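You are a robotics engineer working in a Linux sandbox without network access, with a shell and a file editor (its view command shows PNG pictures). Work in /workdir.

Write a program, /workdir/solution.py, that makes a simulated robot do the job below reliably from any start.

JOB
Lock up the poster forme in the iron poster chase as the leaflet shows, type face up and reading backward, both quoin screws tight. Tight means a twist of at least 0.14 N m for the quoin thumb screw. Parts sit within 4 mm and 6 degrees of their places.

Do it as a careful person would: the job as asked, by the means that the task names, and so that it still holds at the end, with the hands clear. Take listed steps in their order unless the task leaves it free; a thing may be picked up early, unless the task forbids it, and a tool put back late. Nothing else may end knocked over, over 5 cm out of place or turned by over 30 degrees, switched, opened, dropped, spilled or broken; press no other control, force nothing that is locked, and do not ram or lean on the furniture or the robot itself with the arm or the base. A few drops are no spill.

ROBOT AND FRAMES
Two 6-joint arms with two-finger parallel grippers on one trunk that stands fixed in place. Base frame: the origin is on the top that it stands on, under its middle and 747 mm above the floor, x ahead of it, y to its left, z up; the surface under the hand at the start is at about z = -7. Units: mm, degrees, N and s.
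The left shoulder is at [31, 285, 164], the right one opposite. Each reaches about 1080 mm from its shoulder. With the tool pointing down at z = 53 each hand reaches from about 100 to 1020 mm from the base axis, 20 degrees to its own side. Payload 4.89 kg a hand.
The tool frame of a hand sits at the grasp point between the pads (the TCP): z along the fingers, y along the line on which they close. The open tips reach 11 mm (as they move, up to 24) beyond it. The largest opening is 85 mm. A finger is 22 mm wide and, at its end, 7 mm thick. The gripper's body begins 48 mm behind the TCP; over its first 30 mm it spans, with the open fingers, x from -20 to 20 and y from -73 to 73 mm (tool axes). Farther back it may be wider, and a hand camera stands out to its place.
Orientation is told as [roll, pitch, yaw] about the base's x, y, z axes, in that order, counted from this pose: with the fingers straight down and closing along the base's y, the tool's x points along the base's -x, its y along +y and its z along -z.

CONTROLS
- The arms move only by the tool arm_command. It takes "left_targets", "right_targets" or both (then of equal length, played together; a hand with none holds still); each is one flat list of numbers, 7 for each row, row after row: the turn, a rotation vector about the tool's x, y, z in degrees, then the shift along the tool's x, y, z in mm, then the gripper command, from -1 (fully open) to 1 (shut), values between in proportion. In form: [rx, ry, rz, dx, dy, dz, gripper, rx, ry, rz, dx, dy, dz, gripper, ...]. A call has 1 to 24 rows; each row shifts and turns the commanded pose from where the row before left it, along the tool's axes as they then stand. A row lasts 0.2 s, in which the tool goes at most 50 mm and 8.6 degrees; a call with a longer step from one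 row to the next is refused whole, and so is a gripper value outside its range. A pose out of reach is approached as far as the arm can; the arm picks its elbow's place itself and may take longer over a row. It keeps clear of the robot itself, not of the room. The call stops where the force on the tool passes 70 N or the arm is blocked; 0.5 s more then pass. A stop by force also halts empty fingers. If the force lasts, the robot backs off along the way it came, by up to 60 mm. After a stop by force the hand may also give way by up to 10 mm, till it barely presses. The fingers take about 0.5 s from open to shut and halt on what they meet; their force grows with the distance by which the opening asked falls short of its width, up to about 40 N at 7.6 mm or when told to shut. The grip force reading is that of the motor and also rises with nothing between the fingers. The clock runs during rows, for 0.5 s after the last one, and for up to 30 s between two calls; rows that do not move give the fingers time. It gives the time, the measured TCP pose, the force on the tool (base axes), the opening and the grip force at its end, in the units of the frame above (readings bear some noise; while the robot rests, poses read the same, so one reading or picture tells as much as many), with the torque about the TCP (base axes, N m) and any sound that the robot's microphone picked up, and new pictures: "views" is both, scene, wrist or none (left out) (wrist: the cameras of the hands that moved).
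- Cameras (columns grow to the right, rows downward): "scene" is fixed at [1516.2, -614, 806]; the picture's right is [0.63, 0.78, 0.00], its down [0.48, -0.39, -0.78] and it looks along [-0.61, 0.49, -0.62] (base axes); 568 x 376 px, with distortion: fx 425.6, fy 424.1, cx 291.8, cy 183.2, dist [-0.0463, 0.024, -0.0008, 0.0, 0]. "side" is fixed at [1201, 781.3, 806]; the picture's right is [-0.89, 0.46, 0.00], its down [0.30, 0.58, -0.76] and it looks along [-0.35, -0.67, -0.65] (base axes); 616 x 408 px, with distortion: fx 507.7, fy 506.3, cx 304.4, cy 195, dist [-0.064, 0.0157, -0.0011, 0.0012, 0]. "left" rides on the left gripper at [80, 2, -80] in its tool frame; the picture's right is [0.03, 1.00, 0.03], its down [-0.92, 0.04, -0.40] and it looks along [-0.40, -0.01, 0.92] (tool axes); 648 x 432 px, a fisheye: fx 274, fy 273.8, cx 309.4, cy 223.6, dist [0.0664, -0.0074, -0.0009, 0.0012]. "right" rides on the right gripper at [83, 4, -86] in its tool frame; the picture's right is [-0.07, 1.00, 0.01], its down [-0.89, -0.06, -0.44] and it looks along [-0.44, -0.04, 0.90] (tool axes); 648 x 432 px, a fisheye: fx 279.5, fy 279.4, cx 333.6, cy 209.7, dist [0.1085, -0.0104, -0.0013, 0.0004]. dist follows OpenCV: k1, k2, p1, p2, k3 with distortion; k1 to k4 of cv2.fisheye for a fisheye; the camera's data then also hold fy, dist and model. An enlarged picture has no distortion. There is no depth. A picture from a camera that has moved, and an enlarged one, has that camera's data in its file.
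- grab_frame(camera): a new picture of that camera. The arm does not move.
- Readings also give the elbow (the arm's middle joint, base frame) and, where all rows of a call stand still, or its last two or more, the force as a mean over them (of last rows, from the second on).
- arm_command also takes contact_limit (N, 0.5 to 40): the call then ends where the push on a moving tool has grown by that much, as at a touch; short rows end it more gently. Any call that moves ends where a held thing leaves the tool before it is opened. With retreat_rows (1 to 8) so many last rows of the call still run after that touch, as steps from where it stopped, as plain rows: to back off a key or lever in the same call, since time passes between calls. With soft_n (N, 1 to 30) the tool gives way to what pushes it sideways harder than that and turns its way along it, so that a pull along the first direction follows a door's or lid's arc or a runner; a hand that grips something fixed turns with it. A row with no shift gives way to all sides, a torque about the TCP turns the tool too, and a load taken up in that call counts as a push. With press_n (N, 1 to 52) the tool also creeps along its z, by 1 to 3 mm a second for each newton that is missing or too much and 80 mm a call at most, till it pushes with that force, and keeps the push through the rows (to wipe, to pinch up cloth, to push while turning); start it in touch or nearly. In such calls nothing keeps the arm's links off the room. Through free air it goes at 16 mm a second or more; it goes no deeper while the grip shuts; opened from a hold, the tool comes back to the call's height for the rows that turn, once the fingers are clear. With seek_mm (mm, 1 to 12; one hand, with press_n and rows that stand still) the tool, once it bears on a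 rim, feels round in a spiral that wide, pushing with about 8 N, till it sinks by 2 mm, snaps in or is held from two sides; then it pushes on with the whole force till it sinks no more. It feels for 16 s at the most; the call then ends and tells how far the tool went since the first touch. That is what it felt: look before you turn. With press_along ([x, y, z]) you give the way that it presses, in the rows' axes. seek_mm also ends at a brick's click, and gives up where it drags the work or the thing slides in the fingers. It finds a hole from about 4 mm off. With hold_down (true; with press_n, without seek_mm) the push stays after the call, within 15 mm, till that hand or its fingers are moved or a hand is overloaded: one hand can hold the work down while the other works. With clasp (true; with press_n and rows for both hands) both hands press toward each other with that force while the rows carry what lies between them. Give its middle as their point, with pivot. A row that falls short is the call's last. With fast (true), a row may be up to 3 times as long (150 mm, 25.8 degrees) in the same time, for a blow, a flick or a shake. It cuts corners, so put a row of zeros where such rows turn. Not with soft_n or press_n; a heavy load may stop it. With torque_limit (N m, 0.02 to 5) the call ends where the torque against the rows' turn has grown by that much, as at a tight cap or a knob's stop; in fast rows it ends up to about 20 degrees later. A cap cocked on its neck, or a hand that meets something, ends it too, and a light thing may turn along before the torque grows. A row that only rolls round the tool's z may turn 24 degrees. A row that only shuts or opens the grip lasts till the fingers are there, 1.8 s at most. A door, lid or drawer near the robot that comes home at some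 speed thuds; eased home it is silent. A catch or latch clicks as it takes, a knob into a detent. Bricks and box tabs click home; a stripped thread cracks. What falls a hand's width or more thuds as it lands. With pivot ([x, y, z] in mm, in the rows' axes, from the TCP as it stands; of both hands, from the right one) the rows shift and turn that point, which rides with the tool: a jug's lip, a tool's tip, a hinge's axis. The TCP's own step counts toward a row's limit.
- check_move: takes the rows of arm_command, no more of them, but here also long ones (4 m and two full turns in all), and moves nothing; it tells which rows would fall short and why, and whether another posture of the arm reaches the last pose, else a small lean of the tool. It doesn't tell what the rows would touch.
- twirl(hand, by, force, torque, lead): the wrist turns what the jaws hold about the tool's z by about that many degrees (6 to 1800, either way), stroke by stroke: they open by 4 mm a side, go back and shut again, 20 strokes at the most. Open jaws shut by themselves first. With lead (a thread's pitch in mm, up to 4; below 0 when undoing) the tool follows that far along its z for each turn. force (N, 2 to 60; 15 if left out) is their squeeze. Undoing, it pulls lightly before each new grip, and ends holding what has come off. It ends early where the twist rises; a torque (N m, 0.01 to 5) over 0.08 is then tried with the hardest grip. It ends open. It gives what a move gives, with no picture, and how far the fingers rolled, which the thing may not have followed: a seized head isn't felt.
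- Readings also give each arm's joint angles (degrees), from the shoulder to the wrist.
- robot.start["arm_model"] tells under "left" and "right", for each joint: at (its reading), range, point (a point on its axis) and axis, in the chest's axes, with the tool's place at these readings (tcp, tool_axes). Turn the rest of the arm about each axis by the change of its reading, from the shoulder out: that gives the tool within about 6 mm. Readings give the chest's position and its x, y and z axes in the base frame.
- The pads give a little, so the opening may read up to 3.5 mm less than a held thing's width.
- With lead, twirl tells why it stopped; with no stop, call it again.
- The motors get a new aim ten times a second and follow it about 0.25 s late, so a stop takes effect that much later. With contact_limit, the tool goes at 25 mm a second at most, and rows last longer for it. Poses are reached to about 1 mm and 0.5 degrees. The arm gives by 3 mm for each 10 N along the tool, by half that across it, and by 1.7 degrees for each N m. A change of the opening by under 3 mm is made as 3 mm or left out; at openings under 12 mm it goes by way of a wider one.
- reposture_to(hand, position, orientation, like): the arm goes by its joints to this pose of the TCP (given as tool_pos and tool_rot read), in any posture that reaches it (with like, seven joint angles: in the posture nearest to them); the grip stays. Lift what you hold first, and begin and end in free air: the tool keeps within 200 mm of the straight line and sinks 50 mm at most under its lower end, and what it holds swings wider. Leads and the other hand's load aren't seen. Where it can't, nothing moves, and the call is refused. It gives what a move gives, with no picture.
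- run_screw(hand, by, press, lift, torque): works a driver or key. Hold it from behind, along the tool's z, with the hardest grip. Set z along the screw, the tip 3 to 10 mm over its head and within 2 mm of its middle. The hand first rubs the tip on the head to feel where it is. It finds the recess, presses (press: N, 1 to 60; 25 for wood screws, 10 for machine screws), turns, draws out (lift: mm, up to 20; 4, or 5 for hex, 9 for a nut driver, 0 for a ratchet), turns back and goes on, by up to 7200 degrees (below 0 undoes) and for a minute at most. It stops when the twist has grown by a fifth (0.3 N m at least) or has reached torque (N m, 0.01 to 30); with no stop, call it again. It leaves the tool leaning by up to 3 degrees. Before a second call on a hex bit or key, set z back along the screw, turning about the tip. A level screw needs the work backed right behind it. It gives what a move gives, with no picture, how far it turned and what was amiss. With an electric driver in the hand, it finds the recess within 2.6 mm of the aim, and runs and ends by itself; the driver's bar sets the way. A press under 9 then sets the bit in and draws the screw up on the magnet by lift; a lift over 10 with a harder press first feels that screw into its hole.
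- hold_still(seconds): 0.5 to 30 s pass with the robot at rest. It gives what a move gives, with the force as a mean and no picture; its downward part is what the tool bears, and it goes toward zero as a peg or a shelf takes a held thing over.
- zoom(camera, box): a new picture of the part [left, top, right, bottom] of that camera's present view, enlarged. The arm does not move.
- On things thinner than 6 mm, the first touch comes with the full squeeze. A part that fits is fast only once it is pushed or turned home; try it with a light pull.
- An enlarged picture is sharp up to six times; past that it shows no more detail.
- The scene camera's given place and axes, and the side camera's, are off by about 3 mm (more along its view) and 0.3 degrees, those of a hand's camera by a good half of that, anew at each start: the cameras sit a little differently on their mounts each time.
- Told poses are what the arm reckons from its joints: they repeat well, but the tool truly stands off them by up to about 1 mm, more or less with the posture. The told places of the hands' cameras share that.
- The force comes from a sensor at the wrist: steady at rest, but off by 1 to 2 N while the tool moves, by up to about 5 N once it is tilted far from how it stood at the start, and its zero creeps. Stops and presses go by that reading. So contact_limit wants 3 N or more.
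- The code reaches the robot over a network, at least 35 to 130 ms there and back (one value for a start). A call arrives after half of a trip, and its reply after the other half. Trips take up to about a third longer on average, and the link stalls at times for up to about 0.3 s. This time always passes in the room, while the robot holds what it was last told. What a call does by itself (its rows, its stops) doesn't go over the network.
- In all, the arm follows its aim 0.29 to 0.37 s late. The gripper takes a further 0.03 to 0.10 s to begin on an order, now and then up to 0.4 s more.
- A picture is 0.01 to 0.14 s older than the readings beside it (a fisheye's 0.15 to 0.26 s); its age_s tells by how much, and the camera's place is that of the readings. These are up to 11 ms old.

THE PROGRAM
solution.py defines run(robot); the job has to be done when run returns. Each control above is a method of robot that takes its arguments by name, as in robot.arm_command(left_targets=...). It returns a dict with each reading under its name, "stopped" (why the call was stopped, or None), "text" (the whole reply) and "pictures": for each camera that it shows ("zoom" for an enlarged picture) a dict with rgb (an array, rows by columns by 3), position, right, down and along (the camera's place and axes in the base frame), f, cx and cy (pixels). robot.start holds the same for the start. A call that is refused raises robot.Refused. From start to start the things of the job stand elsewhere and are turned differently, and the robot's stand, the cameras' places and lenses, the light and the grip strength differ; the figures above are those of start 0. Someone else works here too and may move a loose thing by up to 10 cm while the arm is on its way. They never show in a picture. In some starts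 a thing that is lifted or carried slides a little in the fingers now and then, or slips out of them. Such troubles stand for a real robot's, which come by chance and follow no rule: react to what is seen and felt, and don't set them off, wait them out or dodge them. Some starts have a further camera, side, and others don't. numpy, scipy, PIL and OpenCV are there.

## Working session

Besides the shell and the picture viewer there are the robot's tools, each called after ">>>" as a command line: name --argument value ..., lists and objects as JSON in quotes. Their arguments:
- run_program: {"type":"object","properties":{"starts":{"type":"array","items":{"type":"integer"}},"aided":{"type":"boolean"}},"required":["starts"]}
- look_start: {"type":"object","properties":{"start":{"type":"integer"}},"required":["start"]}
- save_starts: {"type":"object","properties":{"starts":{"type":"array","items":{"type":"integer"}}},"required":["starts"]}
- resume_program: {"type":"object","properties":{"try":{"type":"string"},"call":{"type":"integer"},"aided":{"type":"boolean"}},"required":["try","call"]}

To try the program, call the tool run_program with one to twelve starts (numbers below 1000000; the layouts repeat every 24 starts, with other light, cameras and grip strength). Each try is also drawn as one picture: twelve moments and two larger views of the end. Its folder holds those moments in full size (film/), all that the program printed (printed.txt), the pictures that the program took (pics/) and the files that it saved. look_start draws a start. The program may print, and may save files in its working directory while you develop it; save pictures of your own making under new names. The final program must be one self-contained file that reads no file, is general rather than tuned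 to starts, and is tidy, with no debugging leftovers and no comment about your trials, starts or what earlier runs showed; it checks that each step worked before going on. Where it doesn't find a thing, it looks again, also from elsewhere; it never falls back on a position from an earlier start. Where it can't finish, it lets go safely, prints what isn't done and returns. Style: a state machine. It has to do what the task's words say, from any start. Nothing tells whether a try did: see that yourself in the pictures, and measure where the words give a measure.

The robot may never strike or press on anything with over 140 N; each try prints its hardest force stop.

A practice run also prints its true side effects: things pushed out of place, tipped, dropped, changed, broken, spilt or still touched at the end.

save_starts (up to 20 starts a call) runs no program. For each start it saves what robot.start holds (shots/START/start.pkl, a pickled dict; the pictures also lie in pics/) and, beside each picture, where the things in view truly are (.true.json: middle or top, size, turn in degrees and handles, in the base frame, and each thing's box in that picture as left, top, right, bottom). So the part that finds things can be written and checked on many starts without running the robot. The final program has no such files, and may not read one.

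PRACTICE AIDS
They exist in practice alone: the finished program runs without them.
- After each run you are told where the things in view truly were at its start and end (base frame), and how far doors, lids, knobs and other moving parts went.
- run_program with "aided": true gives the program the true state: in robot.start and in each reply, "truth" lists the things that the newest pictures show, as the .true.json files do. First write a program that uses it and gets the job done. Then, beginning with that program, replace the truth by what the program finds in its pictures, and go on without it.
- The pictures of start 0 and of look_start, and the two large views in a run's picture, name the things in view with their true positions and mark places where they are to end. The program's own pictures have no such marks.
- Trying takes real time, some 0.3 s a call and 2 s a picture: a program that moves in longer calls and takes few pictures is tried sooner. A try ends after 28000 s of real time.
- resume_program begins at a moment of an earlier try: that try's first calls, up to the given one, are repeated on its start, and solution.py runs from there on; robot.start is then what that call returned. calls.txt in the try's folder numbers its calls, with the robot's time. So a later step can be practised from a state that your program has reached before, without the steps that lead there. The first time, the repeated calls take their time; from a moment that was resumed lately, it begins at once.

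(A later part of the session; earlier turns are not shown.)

```bash
cd /workdir && cat src/60_grasps.py
```

```text
# ----------------------------------------------------------------------------
# Choosing grasps, and where to put a part down to take it anew
# ----------------------------------------------------------------------------
HOVER, PAD_DEPTH, FINGER_GAP, SHALLOW = 40.0, 9.0, 16.0, 6.5


@dataclass(eq=False)
class Grasp:
    """The tool's pose in a part's frame when the jaws are shut on it."""
    pose: np.ndarray
    width: float
    cost: float
    lean: tuple = (0, 0, 0)

    @property
    def squared(self):
        """The grasp once the jaws have turned the part square to them."""
        pads = shift(Z * (tip_reach(self.width) - PAD_DEPTH))
        return Grasp(self.pose @ pads @ turn(self.lean) @ inverse(pads), self.width, self.cost)


def bite(width, tip, tilt=0.0, flip=0.0):
    """The tool over the origin, closing along y, with its lowest corner at the height `tip`."""
    angle = np.radians(abs(tilt))
    height = tip + PAD_DEPTH * np.cos(angle) + FINGER_WIDTH / 2 * np.sin(angle)
    return shift(Z * height) @ turn(Y * tilt) @ turn(Z * flip) @ DOWN @ shift(Z * (PAD_DEPTH - tip_reach(width)))


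def head_grasps(part, yaws, tilts):
    """Grasps across a screw's head; the tilts count from its axis."""
    width, middle = part.shape.size[0], part.shape.solids[0].pose[:3, 3]
    jaws = DOWN @ shift(Z * (3.5 - tip_reach(width)))
    return [Grasp(flat(*middle, yaw) @ turn(Y * tilt) @ turn(Z * flip) @ jaws, width, abs(tilt))
            for yaw, tilt, flip in itertools.product(yaws, tilts, (0, 180))]


def carrying_grasps(part, rest):
    """The ways to take a part squarely when it lies on one of its faces."""
    if part.kind == "screw":
        grasps = head_grasps(part, range(0, 180, 15), range(-180, 180, 10))
        return [Grasp(grasp.pose, grasp.width, 100 * (1 + (rest @ grasp.pose)[2, 2])) for grasp in grasps
                if abs((rest @ grasp.pose)[2, 1]) < 0.05 and (rest @ grasp.pose)[2, 2] < -0.5]
    box, grasps = part.shape.solids[0], []
    size, middle = np.abs(rest[:3, :3] @ (2 * box.half)), carry(rest, box.pose[:3, 3])
    tips = [2.5, 6.0]
    for yaw in (0, 90):
        length, width = size[1::-1] if yaw == 90 else size[:2]
        endwise = abs(toward(yaw + 90) @ rest[:3, 2]) > 0.5
        if width > 60:
            continue
        offsets = np.linspace(-1, 1, 7) * (length / 2 - 10) if length > 60 else [0] if length < 28 else [0, -8, 8]
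        for offset, tilt, flip, tip in itertools.product(offsets, range(-55, 56, 11), (0, 180), tips):
            if not (endwise and part.kind == "quoin" and abs(offset) < 25):
                pose = inverse(rest) @ flat(*middle[:2], 0, yaw) @ shift(X * offset) @ bite(width, tip, tilt, flip)
                grasps.append(Grasp(pose, width, abs(tilt) / 2 + abs(offset) + 8 * (tip - tips[0])))
    return grasps


def leaning_grasps(part, rest):
    """Grasps whose jaws come down a little askew, for a narrow part that no hand can take squarely."""
    grasps = []
    for grasp, angle in itertools.product(carrying_grasps(part, rest)[::2], (-12, -6, 6, 12)):
        if grasp.width < 22 and part.kind != "screw":
            tool, pads = rest @ grasp.pose, shift(Z * (tip_reach(grasp.width) - PAD_DEPTH))
            lean, rise = angle * np.cross(tool[:3, 1], Z) @ tool[:3, :3], np.radians(abs(angle)) * (grasp.width / 2 + 11)
            pose = inverse(rest) @ shift(Z * rise) @ tool @ pads @ turn(-lean) @ inverse(pads)
            grasps.append(Grasp(pose, grasp.width, grasp.cost + 4 * abs(angle), lean))
    return grasps


@dataclass
class Setting:
    """How a part goes into the chase: the grasps that suit, and the poses at which it is let go."""
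    grasps: list
    poses: list
    nudges: tuple = ((0, 0),)  # shifts to try in turn if it doesn't go down
    slid: bool = False
    drop: float = 0.0

    @staticmethod
    def of(part, bench):
        """Most parts are slid along their row in the jaws, a finger's room off, to be pushed across it later.

        The last two sticks have no such room and are let go just over it; a quoin is held by its boss.
        """
        (_, width, height), scale = 2 * part.shape.solids[0].half, bench.scale
        tilts, offsets, yaws, spins, tip = (0, -9, 9, -18, 18, -27, 27), (0, -12, 12), (0,), (0, 180), 2.5
        nudges, slid, drop, start = ((0, 0), (2.5, 0), (6, 0)), True, 0.0, [2.5, -FINGER_GAP, 0]
        if part.kind in GLYPHS:
            offsets, spins = (0, -5, 5), (0, 180) if part.kind == "I" else (0,)
        elif part.kind == "quoin":
            width, tip, slid, start = 2 * scale * BOSS_RADIUS, height + 1.2, False, 0 * X
            tilts, offsets, yaws = (0, -6, 6), (0,), (0, 90)
            nudges = ((0, 0), (0, -0.9), (0, 0.9), (-1, 0), (1, 0))
        elif part.kind == "screw":
            grasps = head_grasps(part, range(0, 180, 30), (0, -15, 15, -30, 30, -45, 45, -55, 55))
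            return Setting(grasps, [part.place @ turn(Z * spin) for spin in range(0, 360, 20)])
        elif part in map(first, bench.locks()):
            tip, slid = height - SHALLOW, False
            drop = scale * TYPE_HIGH + 1.2 - tip
            nudges, start = ((0, 0), (1, -2)), [1.0 * (part.kind == "beech stick"), -2.5, drop]
        grasps = [Grasp(turn(Z * yaw) @ shift(X * offset) @ bite(width, tip, tilt, flip), width,
                        abs(tilt) + abs(offset) + yaw / 6)
                  for yaw, offset, tilt, flip in itertools.product(yaws, offsets, tilts, (0, 180))]
        return Setting(grasps, [part.place @ flat(*start, spin) for spin in spins], nudges, slid, drop)


@dataclass
class Move:
    """One hand takes a part to a pose: its place, given a setting, or else a stage. With no goal it keeps it."""
    arm: Arm
    part: Part
    grasp: Grasp
    goal: np.ndarray
    cost: float = 0.0
    setting: Setting = None


class Planner:
    def __init__(self, rig):
        self.rig, self.bench = rig, rig.bench
        self.reached = {}
        self.failed = []  # poses of the tool at which a part could not be taken

    def in_reach(self, part, pose):
        """Whether a hand could take the part at this pose if no other part were in the way."""
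        key = part.kind, pose.tobytes()
        if key not in self.reached:
            rest = Part(part.kind, part.shape, pose).rest
            grasps = carrying_grasps(part, rest) + leaning_grasps(part, rest)
            self.reached[key] = any(self.costs(arm, part, [pose], grasps, 8, 8, self.bench.parts).min() < np.inf
                                    for arm in self.rig.arms)
        return self.reached[key]

    def costs(self, arm, part, poses, grasps, spare=6.0, margin=6.0, without=()):
        """For each pose of the part and each grasp, how awkward it is; infinite where it can't be."""
        space, table = self.rig.space(arm, [part, *without]), np.full((len(poses), len(grasps)), np.inf)
        for width in {grasp.width for grasp in grasps}:
            which = [index for index, grasp in enumerate(grasps) if grasp.width == width]
            tools = (np.array(poses)[:, None] @ np.array([grasps[index].pose for index in which])).reshape(-1, 4, 4)
            postures, costs = arm.linkage.postures(tools), np.full(len(tools), np.inf)
            room = space.arm_room(postures, width + 16)
            free = room > margin
            room[free] = np.minimum(room[free], space.arm_room(postures[free] + [0, 0, HOVER, 0, 0, 0], width + 35))
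            free = room > margin
            if free.any():
                space.floor -= 10
                tips = space.tip_room(tools[free], [*fingers(width), *fingers(width + spare)])
                space.floor += 10
                lowest = tools[free, 2] @ np.insert(fingers(width)[0].points(1e3), 3, 1, 1).T
                tips[lowest.min(1) < space.floor + 1.5] = 0
                strain = 2 * np.maximum(18 - room[free], 0) + 3 * np.maximum(5 - tips, 0)
                costs[free] = np.where(tips > 0.2, strain + np.abs(postures[free, 5]) / 30, np.inf)
            failures = sum(norm(((tools - tool) * [60, 60, 60, 1]).reshape(-1, 16)) < 25 for tool in self.failed)
            table[:, which] = np.where(failures < 2, costs + 60 * failures, np.inf).reshape(len(poses), -1)
        return table + [grasp.cost for grasp in grasps]

    def holds(self, part, poses, grasps, spare=6.0, margin=6.0):
        """Each way to hold the part at one of the poses, as cost, arm, grasp and pose, the best first."""
        found = []
        for arm in self.rig.arms:
            table = self.costs(arm, part, poses, grasps, spare, margin)
            found += [(column.min(), arm, grasp, poses[column.argmin()])
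                      for grasp, column in zip(grasps, table.T) if column.min() < np.inf]
        return sorted(found, key=first)

    def first_holds(self, part):
        """A sample of the ways to take a part where it lies."""
        return thinned(self.holds(part, [part.pose], carrying_grasps(part, part.rest))
                       or self.holds(part, [part.pose], leaning_grasps(part, part.rest)), 30)

    def best_holds(self, part, poses, holds):
        """For each pose, the least cost among the holds, and which hold has it."""
        table = np.full((len(poses), len(holds)), np.inf)
        for arm in self.rig.arms:
            which = [index for index, hold in enumerate(holds) if hold[1] is arm]
            if which and len(poses):
                table[:, which] = self.costs(arm, part, poses, [holds[index][2].squared for index in which], 14, 10)
        table += [hold[0] for hold in holds]
        return table.min(1), table.argmin(1)

    def stages(self, part, rest, shun):
        """Free poses on the bench or in the chase for a part on one face, in batches, those on its way first."""
        bench = self.bench
        spots = carry(bench.chase, lattice(np.arange(-520, 521, 26), np.arange(-260, 201, 26), [0]).reshape(-1, 3))
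        spots[:, 2] = bench.ground(spots)
        yaws = heading(bench.chase[:, 0]) + np.arange(0, 360, 15)
        poses = flats(*spots.T, yaws[:, None]).reshape(-1, 4, 4) @ rest
        levels, hull = poses[:, 2, 3] - rest[2, 3], part.shape.hull
        cores = placed_balls(poses, np.insert(Box(hull.pose, hull.half * 0.6).points(25), 3, 0, 1))[..., :3]
        free = (bench.supports(cores) & (np.abs(bench.ground(cores) - levels[:, None]) < 1)).all(1)
        for level in set(np.rint(levels[free])):
            on_it = free & (np.rint(levels) == level)
            low = [box for box in bench.low([part]) if box.points(1e4)[:, 2].max() > level + 1.5]
            space = Space(None, [TRUNK, *BASES, *bench.tall(), *shun], low, level - 30, None)
            free[on_it] = space.tip_room(poses[on_it], [hull], 14) > 9
        poses = poses[free]
        detour = norm(poses[:, :3, 3] - part.middle) + 1.3 * norm(poses[:, :3, 3] - part.place[:3, 3])
        detour += 60 * np.random.default_rng().random(len(poses)) + 8 * levels[free]
        return np.array_split(poses[np.argsort(detour)], len(poses) // 200 + 1)

    def stage(self, part, rest, starts, onward=(), cost=0.0, shun=()):
        """The move that takes a part by one of the first holds to a stage where one of the onward ones suits."""
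        for batch in self.stages(part, rest, shun):
            there, which = self.best_holds(part, batch, starts)
            batch, there, which = (values[there < np.inf] for values in (batch, there, which))
            total = there + (self.best_holds(part, batch, onward)[0] if onward else 0)
            if (total < np.inf).any():
                _, arm, grasp, _ = starts[which[total.argmin()]]
                return Move(arm, part, grasp, batch[total.argmin()], cost + total.min())
        return None

    def move_toward(self, part, ends, setting=None):
        """The first move on a part's way into one of the holds; None if no hand can take it."""
        grasps = [grasp for grasp in dict.fromkeys(end[2] for end in ends) if abs((part.pose @ grasp.pose)[2, 1]) < 0.05]
        starts = {start[1:3]: start[0] for start in self.holds(part, [part.pose], grasps)}
        direct = [Move(arm, part, grasp, goal, cost + starts[arm, grasp], setting)
                  for cost, arm, grasp, goal in ends if (arm, grasp) in starts]
        if direct:
            return min(direct, key=lambda move: move.cost)
        starts = self.first_holds(part)
        if not starts:
            return None
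        upright, *others = part.rests()
        passing = sorted(((grasp.cost, arm, grasp, None) for grasp in carrying_grasps(part, upright)
                          for arm in {end[1] for end in ends}), key=first)
        plans = [(upright, thinned(ends, 12)), (upright, thinned(passing, 30)), *((rest, []) for rest in (upright, *others))]
        moves = (self.stage(part, rest, starts, onward, 300 * count) for count, (rest, onward) in enumerate(plans, 1))
        return next(filter(None, moves), None)

    def lay_down(self, arm):
        """A move that frees a hand of what it holds, or None."""
        part = arm.held
        held = [(0.0, arm, Grasp(inverse(arm.hold), arm.gripped, 0.0), None)]
        moves = (self.stage(part, rest, held, shun=shun) for rest in part.rests() for shun in ([self.bench.plate], []))
        return next(filter(None, moves), None)

    def clear_away(self, part, shun=()):
        """A move that takes a part to the open bench, off the boxes to shun; None if there is none."""
        holds = self.first_holds(part)
        return self.stage(part, part.rest, holds, shun=[self.bench.plate, *shun]) if holds else None

    def make_room(self, part):
        """A move that takes the nearest of the loose parts round this one away, or None."""
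        def distance(other):
            return part.hull.distance(other.hull.points(10)).min()

        others = [other for other in self.bench.loose([part]) if distance(other) < 110 and other.kind != "screw"]
        moves = (self.clear_away(other, [part.hull.grown(130)]) for other in sorted(others, key=distance))
        return next(filter(None, moves), None)

    def next_move(self, part):
        """The move that brings a part nearer to its place, or None if no hand can take it."""
        setting = Setting.of(part, self.bench)
        ends = self.holds(part, setting.poses, setting.grasps, 3.5)
        if not ends:
            raise Setback(f"no hand can get the {part.kind} to its place")
        return self.move_toward(part, ends, setting)

    def push(self, part, way):
        """The best way to push a part in the chase home: arm, first pose, opening and length of the stroke."""
        bench, offers = self.bench, []
        bed, wall, body = bench.chase[2, 3], bench.scale * LOW, part.shape.solids[0].at(part.pose)
        behind = body.pose[:3, 3] - way * ((body.points(1e3) - body.pose[:3, 3]) @ way).max()
        length = way @ (part.place[:3, 3] - behind) - np.abs(way @ part.place[:3, :3]) @ body.half + 2
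        styles = [(90, opening, tip, cost) for opening in (0, 32)
                  for tip, cost in ((2.5, 10), (wall - 3.2, 20), (wall + 1.2, 25)) if tip < 2 * body.half[2] - 2]
        styles += [(0, 50, 2.0, 0)] * (part.kind not in GLYPHS)
        for (yaw, opening, tip, cost), tilt, flip in itertools.product(styles, range(-24, 25, 8), (0, 180)):
            pose = flat(*behind[:2], bed, heading(way) + yaw) @ bite(opening, tip, tilt, flip)
            points = carry(pose, np.vstack([box.points(2) for box in fingers(opening)]))
            front, low_front = (((points[points[:, 2] < bed + height] - behind) @ way).max()
                                for height in (part.shape.size[2], 2 * body.half[2]))
            poses = np.array([shift(way * (share * (length - 2) - front - 2)) @ pose for share in (0, 0.5, 1)])
            for arm in self.rig.arms:
                space = self.rig.space(arm, [part])
                room = space.arm_room(arm.linkage.postures([*poses, shift(Z * HOVER) @ poses[0]]), 60).min()
                tips = space.tip_room(poses, fingers(opening)).min() if room > 5 else 0
                if tips > 0.8:
                    strain = cost + opening / 20 + abs(tilt) + 2 * max(15 - room, 0) + 2 * (front - low_front)
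                    strain += norm((arm.linkage.postures(pose)[0] - arm.posture) * EFFORT) / 50
                    offers.append((strain, arm, poses[0], opening, length + front - low_front))
        if not offers:
            raise Setback(f"there is no room to push the {part.kind}")
        return min(offers, key=first)[1:]


def spread_out(total, count):
    """Indices of the first few entries of a ranked list, and of a sample of the rest."""
    return np.unique(np.minimum(np.arange(count) + np.linspace(0, 1, count) ** 3 * max(total - count, 0), total - 1)
                     .astype(int))


def thinned(holds, count):
    """A sample of each arm's ranked holds."""
    kept = []
    for arm in dict.fromkeys(hold[1] for hold in holds):
        own = [hold for hold in holds if hold[1] is arm]
        kept += [own[index] for index in spread_out(len(own), count)]
    return kept
```

```bash
cd /workdir && cat src/70_skills.py src/65_raking.py
```

```text
# ----------------------------------------------------------------------------
# Handling a part: taking it, putting it down, pushing it, screwing it tight
# ----------------------------------------------------------------------------
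TIGHT, TWIST = 0.14, 0.22


class Hands:
    def __init__(self, rig, planner):
        self.rig, self.planner, self.bench = rig, planner, rig.bench

    def look_at(self, arm, part, play=5.0):
        """Find a part closely from where the hand is; if it isn't where it was, it is forgotten."""
        view = self.rig.look(arm, surroundings(part, part.pose))
        if self.bench.shows(view, part) and not self.bench.confirm([view], part, play):
            raise Setback(f"the {part.name} is not where it was")

    def pick(self, arm, part, grasp):
        self.rig.go(arm, shift(Z * HOVER) @ part.pose @ grasp.pose, min(grasp.width + 35, WIDE))
        expected = part.pose
        self.look_at(arm, part)
        if norm(turn_between(expected, part.pose)) > 30:
            raise Setback(f"the {part.name} lies the other way round")
        spare = next((spare for spare in ((10, 7, 5) if any(grasp.lean) else (18, 12, 8, 5))
                      if self.planner.costs(arm, part, [part.pose], [grasp], spare + 1, 2)[0, 0] < np.inf), None)
        if spare is None:
            raise Setback(f"there is no room round the {part.name}")
        tool = part.pose @ grasp.pose
        arm.asked = grasp.width + spare
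        arm.settle(shift(Z * (np.ptp(part.hull.points(1e3)[:, 2]) + 6)) @ tool, 0.7)
        if arm.feel_to(tool, 5, 4):
            raise Setback(f"the fingers met something beside the {part.name}")
        arm.grip(grasp.width + 3)
        arm.grip(grasp.width - 10)
        print('  grip',f([grasp.width,arm.opening,arm.read('finger_force')]),'err',f(arm.pose[:3,3]-tool[:3,3]),'F',f(arm.force),'lean',f(norm(np.array(grasp.lean,float)),0))#D
        if not -4.5 < arm.opening - grasp.width < 2 + norm(np.array(grasp.lean)) / 6:
            raise Setback(f"the jaws did not shut on the {part.name}")
        arm.held, arm.hold = part, inverse(arm.pose) @ tool @ inverse(grasp.squared.pose)
        arm.gripped, part.home = min(arm.opening, grasp.width), False
        arm.slide(Z * HOVER, 14)
        self.study_hold(arm)

    def study_hold(self, arm):
        """See how the part lies in the jaws."""
        part, pads = arm.held, shift(Z * (tip_reach(arm.opening) - PAD_DEPTH))
        view = self.rig.look(arm, surroundings(part, arm.pose @ arm.hold), at_load=True)
        shape, tries = part.shape.at(inverse(pads) @ arm.hold), []
        for play, bonus, pitch in ((1, 0.08, 0), (3, 0, 0), (7, 0, 0), (7, -0.05, -16), (7, -0.05, 16)):
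            moved = arm.pose @ pads @ turn(Y * pitch)
            fine = dict(x=0.7, y=0.7) if part.kind == "screw" else dict(x=0.7, y=0.7, ry=1, rx=1, rz=1.5)
            for spans in (dict(x=play, z=0.8 * play, ry=1.3 * play), fine):
                moved, _, support = fit([view], shape, moved, spans)
            tries.append((support + bonus, inverse(arm.pose) @ moved @ inverse(pads) @ arm.hold))
        dump('hold',view,part,arm.pose@pads,inverse(pads)@arm.hold); before=arm.hold#D
        support, hold = max(tries, key=first)
        d=inverse(pads)@hold@inverse(before)@pads; print('  hold',f(d[:3,3]),'r',f(turn_between(np.eye(4),d)),f([t[0] for t in tries],2))#D
        if support < 0.4:
            raise Setback(f"the {part.name} lies askew in the jaws")
        arm.hold = hold

    def let_go(self, arm, spare=5.0):
        part, arm.held = arm.held, None
        part.pose = self.bench.settled(part, arm.pose @ arm.hold)
        arm.grip(arm.opening + spare)
        arm.slide(Z * HOVER, 10)

    def carry_over(self, arm, above):
        """Bring the held part to a pose in free air, allowing for how it lies in the jaws."""
        self.rig.go(arm, above @ inverse(arm.hold))
        self.study_hold(arm)
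        arm.settle(above @ inverse(arm.hold))

    def lower(self, arm, goal, beyond=3.0):
        """Lower the held part until it bears; returns how far it stayed over its goal."""
        def height():
            return (arm.pose @ arm.hold)[2, 3] - goal[2, 3]

        if not arm.feel_to(shift(Z * 3) @ goal @ inverse(arm.hold), 4, 4):
            arm.feel(Z * -(height() + beyond), 3, 1.2)
        print('  lowered',f(height()),'off',f(carry(inverse(goal),(arm.pose@arm.hold)[:3,3])),'F',f(arm.force))#D
        return height()

    def put_aside(self, move):
        self.carry_over(move.arm, shift(Z * HOVER) @ move.goal)
        if self.lower(move.arm, move.goal) > 7:
            raise Setback(f"something is in the way of the {move.part.name}")
        self.let_go(move.arm, 12)

    def put_in(self, move):
        arm, part, setting = move.arm, move.part, move.setting
        for nudge in setting.nudges:
            goal = shift(part.place[:3, :2] @ nudge) @ move.goal
            self.carry_over(arm, shift(Z * (HOVER - setting.drop)) @ goal)
            if not (arm.feel_to(goal @ inverse(arm.hold)) if setting.drop else self.lower(arm, goal) > 5):
                break
            arm.slide(Z * 20)
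        else:
            raise Setback(f"the {part.name} does not go down into the chase")
        if setting.slid:
            arm.slide(Z * 1.0)
            arm.feel(part.place[:3, 0] * -(5 + nudge[0]), 3, 1.0)
            print('  slid',f(carry(inverse(part.place),(arm.pose@arm.hold)[:3,3])),'F',f(arm.force))#D
        self.let_go(arm)
        self.look_at(arm, part, 3)

    def seat(self, move):
        """Stand a screw in its boss, where it sinks as far as the thread."""
        arm, part = move.arm, move.part
        self.carry_over(arm, shift(Z * 14) @ move.goal)
        if self.lower(arm, move.goal, 10) > -5:
            arm.play([arm.pose] * 3, press_n=4, seek_mm=3, press_along=(-arm.pose[2, :3]).tolist())
        sunk = carry(inverse(part.place), (arm.pose @ arm.hold)[:3, 3])
        print('  sunk',f(sunk))#D
        if not -11 < sunk[2] < -4.5 or norm(sunk[:2]) > 6:
            raise Setback("the screw did not enter its hole")
        self.let_go(arm, 12)
        part.pose = part.place @ shift(Z * -self.bench.scale * FREE_DEPTH)
        self.look_at(arm, part, 3)

    def tighten(self, part):
        """Run a screw down, and try it with more than the twist that counts as tight."""
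        holds = self.planner.holds(part, [part.pose], head_grasps(part, range(0, 180, 15), [0]), margin=1)
        if not holds:
            raise Setback("no hand can get over the screw")
        _, arm, grasp, _ = holds[0]
        self.rig.go(arm, shift(Z * HOVER) @ part.pose @ grasp.pose, grasp.width + 25)
        self.look_at(arm, part, 3)
        aim, start = part.pose @ grasp.pose, part.pose
        arm.asked = grasp.width + 10
        arm.settle(shift(Z * 16) @ aim)
        if arm.feel_to(aim):
            raise Setback("the fingers met something beside the screw")
        for count in range(1, 7):
            reply = arm.call("twirl", hand=arm.name, by=720, torque=TWIST, lead=self.bench.scale * PITCH)
            print('  twirl',reply['stopped'],reply.get('fingers rolled'),f((arm.pose-aim)[:3,3]),arm.opening)#D
            depth = min(2 * PITCH * count, STEM + (start - part.place)[2, 3] / self.bench.scale)
            part.pose = shift(Z * -self.bench.scale * depth) @ start
            arm.asked = grasp.width + 10
            arm.slide((part.pose @ grasp.pose - arm.pose)[:3, 3])
            if reply["stopped"] and self.bears_twist(arm, grasp.width):
                part.pose, part.home = shift(Z * (part.place[2, 3] - self.bench.scale * STEM - start[2, 3])) @ start, True
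                break
        arm.slide(Z * HOVER)
        if not part.home:
            raise Setback("the screw does not come tight")

    def bears_twist(self, arm, width):
        """Whether the screw between the jaws resists a twist safely over the one that counts as tight."""
        def twist():
            return np.mean([arm.call("hold_still", seconds=0.5)[f"{arm.name}_moment"][2] for _ in range(2)])

        slack, found = twist(), 0.0
        arm.grip(width - 10)
        for _ in range(8 * (arm.opening > width - 4.5)):
            arm.play([arm.pose @ turn(Z * 2.5)])
            found = twist() - slack
            print('  twist',f(found,3),f(arm.posture[5]),arm.opening)#D
            if found > (TIGHT + TWIST) / 2:
                break
        arm.grip(width + 10)
        return found > (TIGHT + TWIST) / 2

    def push(self, part, way, short=0.0):
        """Push a part in the chase until it bears, or until it is `short` of its place."""
        arm, pose, opening, length = self.planner.push(part, way)
        self.rig.go(arm, shift(Z * HOVER) @ pose, opening)
        arm.settle(shift(Z * 24) @ pose, 0.6)
        if arm.feel_to(pose, 4, 3):
            raise Setback(f"the fingers met something behind the {part.name}")
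        start = arm.pose
        touched = arm.feel(way * (length - short if short else length + 3), 6, 1.6)
        print('  pushed',touched,'open',opening,f([length,way@(arm.pose-start)[:3,3]]),'F',f(arm.force))#D
        part.pose = shift(way * (way @ (part.place - part.pose)[:3, 3] - short)) @ part.pose
        part.home = touched or not short
        arm.slide(way * -min(way @ (arm.pose - start)[:3, 3], 7), 4)
        arm.slide(Z * HOVER)
        arm.grip(60)
        self.look_at(arm, part, 3)

    def sweep(self, stroke):
        """Make a stroke with the rake or the shut fingers; where the part has gone is then to be seen."""
        arm, part, start = stroke.arm, stroke.part, stroke.start
        if arm.held:
            rake = start @ arm.hold
            self.carry_over(arm, shift(Z * HOVER) @ rake)
            start = rake @ inverse(arm.hold)
        else:
            self.rig.go(arm, shift(Z * HOVER) @ start, 0.0)
        expected = part.middle
        self.look_at(arm, part)
        start = shift(part.middle - expected) @ start
        if arm.feel_to(start, 3, 4):
            raise Setback(f"something is in the way beside the {part.name}")
        arm.feel(stroke.way, 10, 5)
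        print('  swept',part.kind,arm.name,arm.held and arm.held.kind,f([stroke.gain,norm(stroke.way)],0),'err',f(arm.pose[:3,3]-start[:3,3]-stroke.way),'to',f([*stroke.end[:2,3],heading(stroke.end[:,0])],0))#D
        arm.slide(unit(stroke.way) * -6, 4)
        part.pose = stroke.end
        part.forget()
        arm.slide(Z * HOVER)


# ----------------------------------------------------------------------------
# Bringing in parts that no hand can take: with the finger tips, or with a stick
# ----------------------------------------------------------------------------
RAKES = {"side stick": 0, "beech stick": 0, "rule": 45, "quoin": 55}
FINGER_BLADE = Box(shift(Z * (tip_reach(0) - 19)) @ turn(Y * -90), np.array([19, FINGER_THICKNESS, FINGER_WIDTH / 2]))
RUN_UP, STRIDE, STRIDES, FRICTION_ANGLE = 7.0, 16.0, 9, 0.33


@dataclass
class Stroke:
    """The tool goes `way` from `start`, which should bring the part to `end`, nearer by `gain`."""
    arm: Arm
    part: Part
    start: np.ndarray
    way: np.ndarray
    end: np.ndarray
    gain: float


@dataclass
class Slabs:
    """Many rectangles seen from above, in complex numbers: their middles, directions and half diagonals."""
    middle: np.ndarray
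    facing: np.ndarray
    half: np.ndarray

    def __getitem__(self, which):
        return Slabs(self.middle[which], self.facing[which], self.half[which])

    def nearest(self, point):
        local = (point - self.middle) / self.facing
        return self.middle + self.facing * (np.clip(local.real, -self.half.real, self.half.real)
                                            + 1j * np.clip(local.imag, -self.half.imag, self.half.imag))

    def extent(self, way):
        local = way / self.facing
        return np.abs(local.real) * self.half.real + np.abs(local.imag) * self.half.imag

    def overlaps(self, other):
        """The four normals that could part each pair, pointing away from the other, and the overlap along each."""
        normals = np.array([self.facing, 1j * self.facing, other.facing, 1j * other.facing])
        apart = ((self.middle - other.middle) / normals).real
        return normals * np.copysign(1, apart), self.extent(normals) + other.extent(normals) - np.abs(apart)


def shove(slabs, blades):
    """Push each slab with its blade along the real axis; returns its shift and its turn after each stride."""
    slabs, blades, each = replace(slabs), replace(blades), np.arange(len(slabs.half))
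    inertia, track = np.abs(slabs.half) ** 2 / 3, []
    for _ in range(8 * STRIDES + 1):
        track.append([slabs.middle, slabs.facing])
        blades.middle = blades.middle + STRIDE / 8
        normals, depths = slabs.overlaps(blades)
        side = depths.argmin(0)
        normal, depth = normals[side, each], np.maximum(depths.min(0), 0)
        corner = np.where(side < 2, blades.nearest(1e4 * normal), slabs.nearest(-1e4 * normal))
        swing = 1j * (slabs.nearest(blades.nearest(corner)) - slabs.middle)
        force = 1 - swing * swing.real / (inertia + np.abs(swing) ** 2)
        force = normal * np.exp(1j * np.clip(np.angle(force / normal), -FRICTION_ANGLE, FRICTION_ANGLE))
        spin = (force * swing.conj()).real / inertia
        amount = depth / ((force + swing * spin) / normal).real
        slabs.middle, slabs.facing = slabs.middle + amount * force, slabs.facing * np.exp(1j * amount * spin)
    middles, facings = np.transpose(track[::8], (1, 2, 0))
    return middles - middles[:, :1], np.angle(facings / facings[:, :1], deg=True)


def rake_grasps(rake):
    """Pairs of like grasps, at one end of a long part and at the other."""
    length, width, _ = 2 * rake.shape.solids[0].half
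    inset = 10 + RAKES[rake.kind] / 3
    return [[Grasp(turn(Z * end) @ shift(X * (inset - length / 2)) @ bite(width, 2.5, -tilt, flip), width, 0.0)
             for end in (0, 180)] for tilt in (10, 32, 52) for flip in (0, 180)]


def blade_of(rake, hold):
    """A held rake as a box in the tool's frame, with its x toward the free end."""
    box = rake.shape.solids[0].at(hold)
    return Box(box.pose @ turn(Z * 180 * (box.pose[:3, 0] @ box.pose[:3, 3] < 0)), box.half)


class Raking:
    def __init__(self, planner):
        self.planner, self.rig, self.bench = planner, planner.rig, planner.bench

    @cached_property
    def easy_spots(self):
        """Where on the open bench a hand can come straight down."""
        spots = lattice(np.arange(-600, 601, 15), np.arange(-330, 241, 15), [0]).reshape(-1, 3)
        spots = np.insert(carry(self.bench.chase, spots)[:, :2], 2, self.bench.top, 1)
        spots = spots[np.min([box.distance(spots) for box in self.bench.fixtures()], 0) > 40]
        easy = np.zeros(len(spots), bool)
        for arm in self.rig.arms:
            space = self.rig.space(arm, self.bench.parts)
            postures = arm.linkage.postures(flats(*spots.T, 0) @ bite(30, 2.5)) * [1, 1, 1, 1, 1, 0]
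            easy |= np.median([space.arm_room(postures + [0, 0, 0, 0, 0, roll]) for roll in (-90, 0, 90)], 0) > 14
        return cKDTree(spots[easy, :2])

    def remoteness(self, part, poses):
        ends = part.shape.hull.pose[:3, 3] + np.outer([0, -1, 1], X) * max(part.shape.size[0] / 2 - 25, 0)
        points = placed_balls(poses.reshape(-1, 4, 4), np.insert(ends, 3, 0, 1))[..., :2]
        distances = self.easy_spots.query(points)[0]
        return (0.6 * distances[:, 0] + 0.4 * distances.min(1)).reshape(poses.shape[:-2])

    def candidates(self, part, blade):
        """Strokes of a blade from all sides: the heading of each, its first tool pose, the part and the blade."""
        stand = part.pose @ inverse(part.rest)
        half = np.ptp(carry(part.rest, part.shape.points), axis=0)[:2] @ [0.5, 0.5j]
        tools, soles = [], []
        for pitch in (0, 20, 34, 47, 60, 75, 90, 110):
            tool = turn(Y * pitch) @ shift(X * -blade.half[0]) @ inverse(blade.pose)
            tools.append(shift(Z * (7.5 - blade.at(tool).points(1e3)[:, 2].min())) @ tool)
            points = blade.at(tools[-1]).points(3)
            points = points[points[:, 2] < 17, :2]
            soles.append([(points.max(0) + sign * points.min(0)) @ [0.5, 0.5j] for sign in (1, -1)])
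        yaws = np.arange(0, 360, 15)
        ahead = self.remoteness(part, np.array([shift(50 * toward(yaw)) @ part.pose for yaw in yaws]))
        yaws = yaws[ahead < self.remoteness(part, part.pose) + 8]
        sides = (0, 180, 90, -90, 72, -72, 108, -108)
        which, side, yaw, share = lattice(range(len(tools)), sides, yaws, range(-4, 5)).reshape(-1, 4).T
        ease = np.where((side == 180) & (which < 3), 0.5, 1)  # drawn at a low pitch, it may wedge on the part
        (centre, sole), facing = np.array(soles)[which].T, np.exp(1j * np.radians(side))
        slabs = Slabs(0 * sole, np.exp(1j * np.radians(heading(stand[:, 0]) - yaw)), half + 0 * sole)
        tips = 0.22j * share * np.maximum(slabs.extent(1j), 36) - 260
        for _ in range(12):
            tips += np.maximum(-slabs.overlaps(Slabs(tips + facing * centre, facing, sole))[1].min(0) - RUN_UP, 0)
        starts = flats(*part.middle[:2], self.bench.top, yaw) @ flats(tips.real, tips.imag, 0, side)
        found = yaw, starts @ np.array(tools)[which], slabs, Slabs(tips + facing * centre, facing, sole), ease
        return [values[tips.real < 60] for values in found]

    def outcomes(self, part, yaws, slabs, blades):
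        """The part's pose after each stride of each stroke."""
        moved, turned = shove(slabs, blades)
        moved = moved * np.exp(1j * np.radians(yaws))[:, None]
        return shift(part.middle) @ flats(moved.real, moved.imag, 0, turned) @ shift(-part.middle) @ part.pose

    def stroke(self, arm, part, rake=None, hold=None, margin=8.0):
        """The stroke that helps a part most, with a rake held so or with the shut fingers; None if none does."""
        blade = blade_of(rake, hold) if rake else FINGER_BLADE
        opening, space = 2 * blade.half[1] * bool(rake), self.rig.space(arm, [part, rake])
        found = self.candidates(part, blade)
        free = space.arm_room(arm.linkage.postures(found[1]), opening) > margin
        if not free.any():
            return None
        yaws, starts, slabs, blades, ease = (values[free] for values in found)
        ends = np.array([self.outcomes(part, yaws, slabs, replace(blades, middle=blades.middle + error))
                         for error in (0, -2j, 2j)])
        lengths = STRIDE * np.arange(STRIDES + 1)
        gains = ease[:, None] * (self.remoteness(part, part.pose) - self.remoteness(part, ends).max(0) - 0.05 * lengths)
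        outline, best = np.insert(part.shape.hull.points(12), 3, 0, 1), None
        beside = [box for box in (*BASES, *space.tall, *space.low) if box.distance(part.middle) < 260]
        for index in np.argsort(-gains.max(1))[spread_out(len(gains), 100)]:
            points = placed_balls(ends[0, index], outline)[..., :3]
            room = np.min([box.distance(points) for box in beside] + [20 + 0 * points[..., 0]], 0)
            worth = gains[index] + 5 * (room.mean(1) - room[0].mean())
            worth *= np.cumprod((room.min(1) > min(room[0].min() - 1, 5)) & self.bench.supports(points.mean(1)))
            if worth.max() > (best.gain if best else 6):
                tools = np.array([shift(Z * HOVER), *(shift(toward(yaws[index]) * s) for s in lengths)]) @ starts[index]
                free = space.arm_room(arm.linkage.postures(tools), opening) > margin
                free &= space.tip_room(tools, [*fingers(opening), *(rake.boxes(hold) if rake else [])]) > 3
                worth *= np.cumprod(free)[1:]
                step = worth.argmax()
                if worth[step] > (best.gain if best else 6):
                    way = toward(yaws[index]) * lengths[step]
                    best = Stroke(arm, part, starts[index], way, ends[0, index, step], worth[step])
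        return best

    def nudge(self, part):
        """A stroke of the shut fingers after which a hand should be able to take the part, or None."""
        strokes = filter(None, (self.stroke(arm, part) for arm in self.rig.arms))
        return next((stroke for stroke in strokes if self.planner.in_reach(part, stroke.end)), None)

    def next_move(self, part, margin):
        """The move that takes a rake for a part, or lays one ready; None if no rake will do."""
        rakes = [one for one in self.bench.loose([part]) if one.kind in RAKES and self.planner.in_reach(one, one.pose)]
        moves, uses = [], {}
        for rake in rakes:
            if rake.kind not in uses:
                uses[rake.kind] = []
                for arm, pair in itertools.product(self.rig.arms, rake_grasps(rake)):
                    stroke = self.stroke(arm, part, rake, inverse(pair[0].pose), margin)
                    if stroke:
                        cost = 12 * RAKES[rake.kind] - 2 * stroke.gain - 250 * self.planner.in_reach(part, stroke.end)
                        uses[rake.kind] += [(cost + 3000 / stroke.gain, arm, grasp, None) for grasp in pair]
            if uses[rake.kind]:
                moves += filter(None, [self.planner.move_toward(rake, sorted(uses[rake.kind], key=first))])
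        return min(moves, key=lambda move: move.cost, default=None)
```

```bash
cd /workdir && cat src/45_arm.py src/48_bench.py src/50_rig.py
```

```text
# ----------------------------------------------------------------------------
# One arm of the robot
# ----------------------------------------------------------------------------
class Setback(Exception):
    """A step did not work."""


class Arm:
    def __init__(self, robot, name, readings):
        self.robot, self.name, self.readings = robot, name, readings
        self.linkage = Linkage(1 if name == "left" else -1)
        self.asked = WIDE
        self.parked = PARKED
        self.held, self.hold, self.gripped = None, None, 0.0
        self.correction, self.offset = np.eye(4), np.zeros(3)
        self.lens = View(robot.start["pictures"][name])
        self.mount = inverse(self.pose) @ self.lens.told

    def read(self, what):
        return np.array(self.readings[f"{self.name}_{what}"], float)

    @property
    def pose(self):
        roll, pitch, yaw = self.read("tool_rot")
        return flat(*(self.read("tool_pos") - self.offset), yaw) @ turn(Y * pitch) @ turn(X * roll) @ DOWN

    @property
    def posture(self):
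        return self.linkage.postures(self.pose)[0]

    @property
    def opening(self):
        return float(self.read("opening"))

    @property
    def force(self):
        return self.read("contact_force")

    @property
    def load(self):
        return self.held.boxes(self.hold) if self.held else []

    def balls(self, posture):
        upper, lower = self.linkage.body(posture[None])
        hand = placed_balls(self.linkage.poses(posture), hand_balls(WIDE))
        return np.hstack([upper[:, ::2], lower[:, ::2], hand])[0]

    def call(self, control, **arguments):
        try:
            reply = getattr(self.robot, control)(**arguments)
        except self.robot.Refused as refusal:
            raise Setback(f"{control} was refused: {refusal}") from None
        self.readings.update(reply)
        return reply

    def play(self, poses, **options):
        """Send the tool through the poses, one for each row. Returns why it was stopped, if it was."""
        rows = [[*turn_between(one, other), *(inverse(one) @ other)[:3, 3], 1 - 2 * self.asked / WIDE]
                for one, other in zip([self.pose, *poses], poses)]
        for index in range(0, len(rows), 24):
            targets = {f"{self.name}_targets": np.ravel(rows[index:index + 24]).tolist()}
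            stopped = self.call("arm_command", **targets, **options)["stopped"]
            if self.held and self.opening < self.gripped - 3.5:
                part, self.held = self.held, None
                part.pose = self.pose @ self.hold
                part.forget()
                raise Setback(f"the {part.name} has slipped out of the jaws")
            if stopped:
                return stopped
        return None

    def straight(self, goal, stride=12.0, **options):
        start = self.pose
        way, spin = goal[:3, 3] - start[:3, 3], turn_between(start, goal)
        count = int(max(norm(way) / stride, norm(spin) / min(stride, 7))) + 1
        shares = np.arange(1, count + 1) / count
        return self.play([shift(share * way) @ start @ turn(share * spin) for share in shares], **options)

    def slide(self, way, stride=12.0, **options):
        return self.straight(shift(way) @ self.pose, stride, **options)

    def feel(self, way, force=3.0, stride=2.5):
        """Move gently; tells whether the tool met something."""
        return bool(self.slide(way, stride, contact_limit=force))

    def feel_to(self, goal, force=3.0, stride=2.5):
        """Move gently to where a pose is; tells whether the tool was held up on the way."""
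        self.feel((goal - self.pose)[:3, 3], force, stride)
        return norm((goal - self.pose)[:3, 3]) > 3

    def settle(self, goal, tolerance=0.4):
        for _ in range(3):
            if norm(goal[:3, 3] - self.pose[:3, 3]) < tolerance and norm(turn_between(self.pose, goal)) < 0.4:
                break
            if self.straight(goal):
                raise Setback(f"the {self.name} hand was held up")

    def travel(self, postures):
        poses = self.linkage.poses(postures)
        costs = [max(norm(other[:3, 3] - one[:3, 3]) / 42, norm(turn_between(one, other)) / 7.5, 1e-6)
                 for one, other in zip(poses, poses[1:])]
        progress = np.cumsum([0, *costs])
        pace = np.cumsum([0.5, *np.ones(int(progress[-1])), 0.5])
        rows = np.column_stack([np.interp(pace / pace[-1] * progress[-1], progress, column) for column in postures.T])
        return self.play(self.linkage.poses(rows))

    def grip(self, opening):
        self.asked = float(np.clip(opening, 0, WIDE))
        self.play([self.pose] * 2)

    def view(self, picture):
        view = View(picture, self.screens())
        view.arm, view.tool = self, shift(self.offset) @ self.pose
        self.correct(view)
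        return view

    def correct(self, view):
        view.pose = shift(-self.offset) @ view.tool @ self.correction @ inverse(view.tool) @ view.told

    def screens(self):
        """The parts of the gripper that stand in its camera's view."""
        opening = max(self.opening, 0)
        links = [Box.between([-21, side * (opening / 2 - 1), tip_reach(opening) - 34], [21, side * 78, -110])
                 for side in (-1, 1)]
        boxes = [*(box.grown(1.5) for box in fingers(opening)), *links, Box.between([-36, -50, -48], [36, 50, -150])]
        return [box.at(self.pose) for box in boxes]


# ----------------------------------------------------------------------------
# What is known of the things on the bench
# ----------------------------------------------------------------------------
FORME = [["beech stick"], "TNIRP", ["rule"], "ELAS", ["beech stick"], ["quoin"]]
PLAY = 0.1


class Bench:
    def __init__(self):
        self.chase, self.scale = np.eye(4), 1.0
        self.cards, self.parts = [], []
        self.extent = np.empty((0, 2))
        self.step = 0  # the index of the first part that is not in its place

    @property
    def top(self):
        return self.chase[2, 3] - self.scale * PLATE_THICKNESS

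    @property
    def plate(self):
        """The room over the chase's plate."""
        return Box.standing(*self.scale * PLATE, -PLATE_THICKNESS, 60).at(self.chase)

    def lay_out(self):
        """List the parts in the leaflet's order, each with its place in the chase."""
        self.parts = []
        (left, head), rows = self.scale * INSIDE / 2 * [-1, 1], []

        def add(kind, x, y, z=0.0, yaw=0.0):
            self.parts.append(Part(kind, SHAPES[kind].scaled(self.scale), place=self.chase @ flat(x, y, z, yaw)))

        for row in FORME:
            right = left
            for kind in row:
                width, depth, _ = self.scale * SHAPES[kind].size + PLAY
                rows.append((kind, right + width / 2, head - depth / 2))
                right += width
            head -= depth
        right = left + self.scale * SHAPES["rule"].size[0] + 4 * PLAY
        stick, quoin = (self.scale * SHAPES[kind].size[1] for kind in ("side stick", "quoin"))
        bosses = [(rows[-1][1] + 1.2, (head + depth - self.scale * INSIDE[1] / 2) / 2), ((right + stick - left) / 2, 0)]
        for entry in rows[:-1]:
            add(*entry)
        add("side stick", right + stick / 2, 0, yaw=90)
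        add("quoin", *bosses[0])
        add("quoin", *bosses[1], yaw=90)
        for boss in bosses:
            add("screw", *boss, self.scale * BOSS_TOP)
        self.parts.append(Part("block", SHAPES["block"]))

    @property
    def steps(self):
        return [part for part in self.parts if part.place is not None]

    def locks(self):
        """For the foot and the side: the stick, the quoin behind it and the quoin's screw."""
        return [self.steps[-6::2], self.steps[-5::2]]

    def screens(self):
        return [one.solids[0] for one in self.cards]

    def tall(self):
        """The cards and their struts; the leaflet, which leans away from the chase, needs more room above it."""
        boxes = []
        for face, _, *struts in (one.solids for one in self.cards):
            extra = 13.5 * Z * (face.pose[:3, 2] @ self.chase[:3, 1] > 0)
            boxes += [Box(face.pose @ shift(extra), face.half + extra), *struts]
        return boxes

    def fixtures(self):
        """The chase, the cards' feet, and the space behind the cards, where other work lies."""
        behind = Box.between([-450, 335, -20], [450, 650, 150])
        feet = [one.solids[1].at(shift(Z * (self.top + 2 - one.solids[1].pose[2, 3]))) for one in self.cards]
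        return [*(box.at(self.chase) for box in (*CHASE.scaled(self.scale).solids, behind)), *feet]

    def note_extent(self):
        """The bench's top reaches at least as far as things have been seen to lie on it."""
        boxes = [CHASE.solids[-1].at(self.chase), *(one.solids[1] for one in self.cards)]
        corners = [box.points(1e4)[:, :2] for box in (*boxes, *(part.hull for part in self.lying()))]
        self.extent = cv2.convexHull(np.float32(np.vstack([self.extent, *corners])))[:, 0]

    def supports(self, points):
        """Which points are known to lie over the bench."""
        inward = unit(np.roll(self.extent, -1, 0) - self.extent)[:, ::-1] * [-1, 1]
        return (points[..., :2] @ inward.T - (self.extent * inward).sum(1) > -15).all(-1)

    def in_chase(self, points):
        return (np.abs(carry(inverse(self.chase), points)[..., :2]) < self.scale * INSIDE / 2).all(-1)

    def ground(self, points):
        """The height of the bench, the chase's bed or the type that is set, under each point."""
        heights = np.where(self.in_chase(points), self.chase[2, 3], self.top)
        for part in self.lying(self.parts[self.step:]):
            if part.kind in (*GLYPHS, "rule"):
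                over = part.hull.grown(1e3 * Z).distance(points) < 2
                heights = np.where(over, part.pose[2, 3] + part.shape.size[2], heights)
        return heights

    def settled(self, part, pose):
        """The pose in which a part comes to lie when it is let go."""
        part = Part(part.kind, part.shape, pose)
        stand = pose @ inverse(part.rest)
        return flat(*part.middle[:2], self.ground(part.middle), heading(stand[:, 0])) @ part.rest

    def neighbours(self, part):
        return [box.grown(-0.7) for box in self.low([part]) if box.distance(part.middle) < 110]

    def shows(self, view, part, share=0.3):
        """Whether enough of a part's top is in sight."""
        return view.sees(carry(part.pose @ inverse(part.rest), part.shape.at(part.rest).upper_half().points)).mean() > share

    def confirm(self, views, part, play):
        """Refine a part's pose by the views, or forget it if they don't bear it out."""
        rest, near = part.rest, self.neighbours(part)
        score, pose = weigh(views, part, rest, part.pose @ inverse(rest), play, near)
        dump('see',views[-1],part,part.pose,[(b.pose,b.half) for b in near])#D
        if part.kind in ("N", "S") and not self.in_chase(part.middle):
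            rival, spun = weigh(views, part, rest, pose @ inverse(rest) @ turn(Z * 180), 1, near)
            part.lead += score - rival
            print('  lead',f([score,rival,part.lead],2))#D
            if part.lead < 0:
                score, pose, part.lead = rival, spun, -part.lead
        print('  see',part.kind,f(score,2),'moved',f((pose-part.pose)[:2,3]),f(turn_between(part.pose,pose)[2]),'at',f(carry(inverse(part.place),pose[:3,3])[:2]) if part.place is not None else '')#D
        if score > BELIEVABLE - 0.1:
            part.pose = pose
        else:
            part.forget()
        return part.pose is not None

    def take_stock(self, view, spot, held):
        """Check the parts that a view shows round a spot, and look there for those that are lost."""
        for part in self.lying(held):
            if not self.in_chase(part.middle) and norm(part.middle - spot) < 170 and self.shows(view, part, 0.9):
                self.confirm([view], part, 5)
        chart = Chart([view], spot - 230, spot + 230, 1.5)
        identify(chart, self.parts, self.top, self.low(held), FACES)
        bed = self.chase[2, 3]
        taken = [box for box in self.low(held) if box.pose[2, 3] > bed]
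        identify(chart, self.parts, bed, taken, FACES, self.in_chase(chart.points(bed)))

    def lying(self, without=()):
        return [part for part in self.parts if part.pose is not None and part not in without]

    def loose(self, without=()):
        """The parts of the forme that have not been brought to their places yet."""
        done = [part for part in self.parts[:self.step + 1] if part.near_place(20, 6)]
        return [part for part in self.lying([*without, *done]) if part.place is not None]

    def low(self, without=()):
        return [*self.fixtures(), *(box for part in self.lying(without) for box in part.boxes())]


# ----------------------------------------------------------------------------
# Both arms and the cameras at the bench: getting about and taking pictures
# ----------------------------------------------------------------------------
def ball_points(centre, radius):
    return centre + radius * np.array([toward(yaw) for yaw in range(0, 360, 30)])


def surroundings(part, pose):
    """What a close picture of a part takes in; a screw's is wider, so that its knurls don't show."""
    box = part.shape.hull.at(pose)
    return np.vstack([box.grown(12).points(1e3), ball_points(box.pose[:3, 3], 130 if part.kind == "screw" else 70)])


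class Rig:
    def __init__(self, robot, bench):
        self.robot, self.bench = robot, bench
        readings = dict(robot.start)
        self.arms = [Arm(robot, name, readings) for name in ("right", "left")]
        pictures = robot.start["pictures"]
        self.fixed = {name: View(pictures[name]) for name in ("scene", "side") if name in pictures}

    def other(self, arm):
        return self.arms[arm is self.arms[0]]

    def space(self, arm, without=()):
        """The room that this arm has while the other one is parked."""
        other = self.other(arm)
        return Space(arm.linkage, [TRUNK, *self.bench.tall()], self.bench.low([arm.held, *without]), self.bench.top,
                     other.balls(other.parked))

    def go(self, arm, pose, opening=None):
        """Take the hand through free air to a pose; the other arm makes way first."""
        arm.asked = arm.asked if opening is None else opening
        other = self.other(arm)
        if norm((other.posture - other.parked) * EFFORT) > 30:
            space = self.space(other)
            space.other = arm.balls(arm.posture)
            self.drive(other, other.parked, space)
        self.drive(arm, arm.linkage.postures(pose)[0], self.space(arm))

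    def drive(self, arm, posture, space):
        routes = (space.route(arm.posture, posture, max(arm.opening, arm.asked), arm.load, effort) for effort in (1, 2, 3))
        route = next((route for route in routes if route is not None), None)
        if route is None:
            raise Setback(f"the {arm.name} arm has no free way")
        stopped = arm.travel(route)
        if stopped:
            raise Setback(f"the {arm.name} arm was stopped: {stopped}")

    def viewpoints(self, arm, centre, distance, without=()):
        """Poses from which the hand's camera sees a point, and how good each is (lower is better)."""
        out = unit((centre - arm.linkage.shoulder) * [1, 1, 0])
        sight = arm.mount[:3, 3] + distance * unit(Z - 0.2 * X)
        choices = lattice([0, 8, 16, 24, 32, 40, -12, -24, -36], range(0, 360, 15)).reshape(-1, 2)
        poses = np.array([shift(centre) @ turn(np.cross(out, Z) * tilt) @ turn(Z * yaw) @ DOWN @ shift(-sight)
                          for tilt, yaw in choices])
        space, postures, opening = self.space(arm, without), arm.linkage.postures(poses), max(arm.opening, 0)
        free = space.arm_room(postures, opening) > 12
        free[free] = space.tip_room(poses[free], [*fingers(opening), *arm.load]) > 10
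        eyes = (poses @ arm.mount)[:, :3, 3]
        for box in space.tall:
            free &= ~box.grown(12).hides(centre + 15 * Z, eyes) | (box.distance(centre + 15 * Z) < 22)
        slant = np.degrees(np.arccos(unit(eyes - centre)[:, 2]))
        costs = np.abs(choices[:, 0]) / 2 + slant + norm((postures - arm.posture) * EFFORT) / 40
        return poses[free], costs[free]

    def zoom(self, camera, whole, points):
        """An enlarged picture of those of the points that lie in the camera's whole view."""
        pixels = whole.project(np.reshape(points, (-1, 3)))
        middle = np.clip((pixels.min(0) + pixels.max(0)) / 2, 25, whole.size - 25)
        half = np.maximum(np.ptp(pixels, axis=0) / 2, 24)
        box = [*np.maximum(middle - half, 0), *np.minimum(middle + half, whole.size - 1)]
        return self.arms[0].call("zoom", camera=camera, box=[int(side) for side in box])["pictures"]["zoom"]

    def look(self, arm, points, at_load=False):
        """An enlarged picture of the points from where the hand is."""
        arm.play([arm.pose])
        arm.lens.pose = arm.pose @ arm.mount
        view = arm.view(self.zoom(arm.name, arm.lens, points))
        view.screens += [*self.bench.screens(), *(box.grown(2).at(arm.pose) for box in arm.load if not at_load)]
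        return view

    def look_around(self, arm):
        """The whole view of a hand's camera."""
        arm.play([arm.pose])
        view = arm.view(arm.call("grab_frame", camera=arm.name)["pictures"][arm.name])
        view.screens += self.bench.screens()
        return view

    def look_from_afar(self, camera, points):
        screens = [*self.bench.screens(), *(box for arm in self.arms for box in arm.screens())]
        return View(self.zoom(camera, self.fixed[camera], points), screens)

    def visit(self, centre, radius, distance, arms=None, shun=()):
        """Take a hand over a point for a picture, away from the eyes of the views to shun; None if it can't be."""
        offers = []
        for arm in arms or self.arms:
            for stretch in (1, 1.25, 1.6, 2.1, 2.8, 0.8):
                for pose, cost in zip(*self.viewpoints(arm, centre, stretch * distance)):
                    likeness = sum(max(0, 110 - norm((pose @ arm.mount)[:3, 3] - view.eye)) for view in shun)
                    offers.append((cost + 45 * abs(np.log(stretch)) + likeness, arm, pose))
        if not offers:
            return None
        _, arm, pose = min(offers, key=lambda offer: offer[0])
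        self.go(arm, pose)
        return self.look(arm, ball_points(centre, radius))
```

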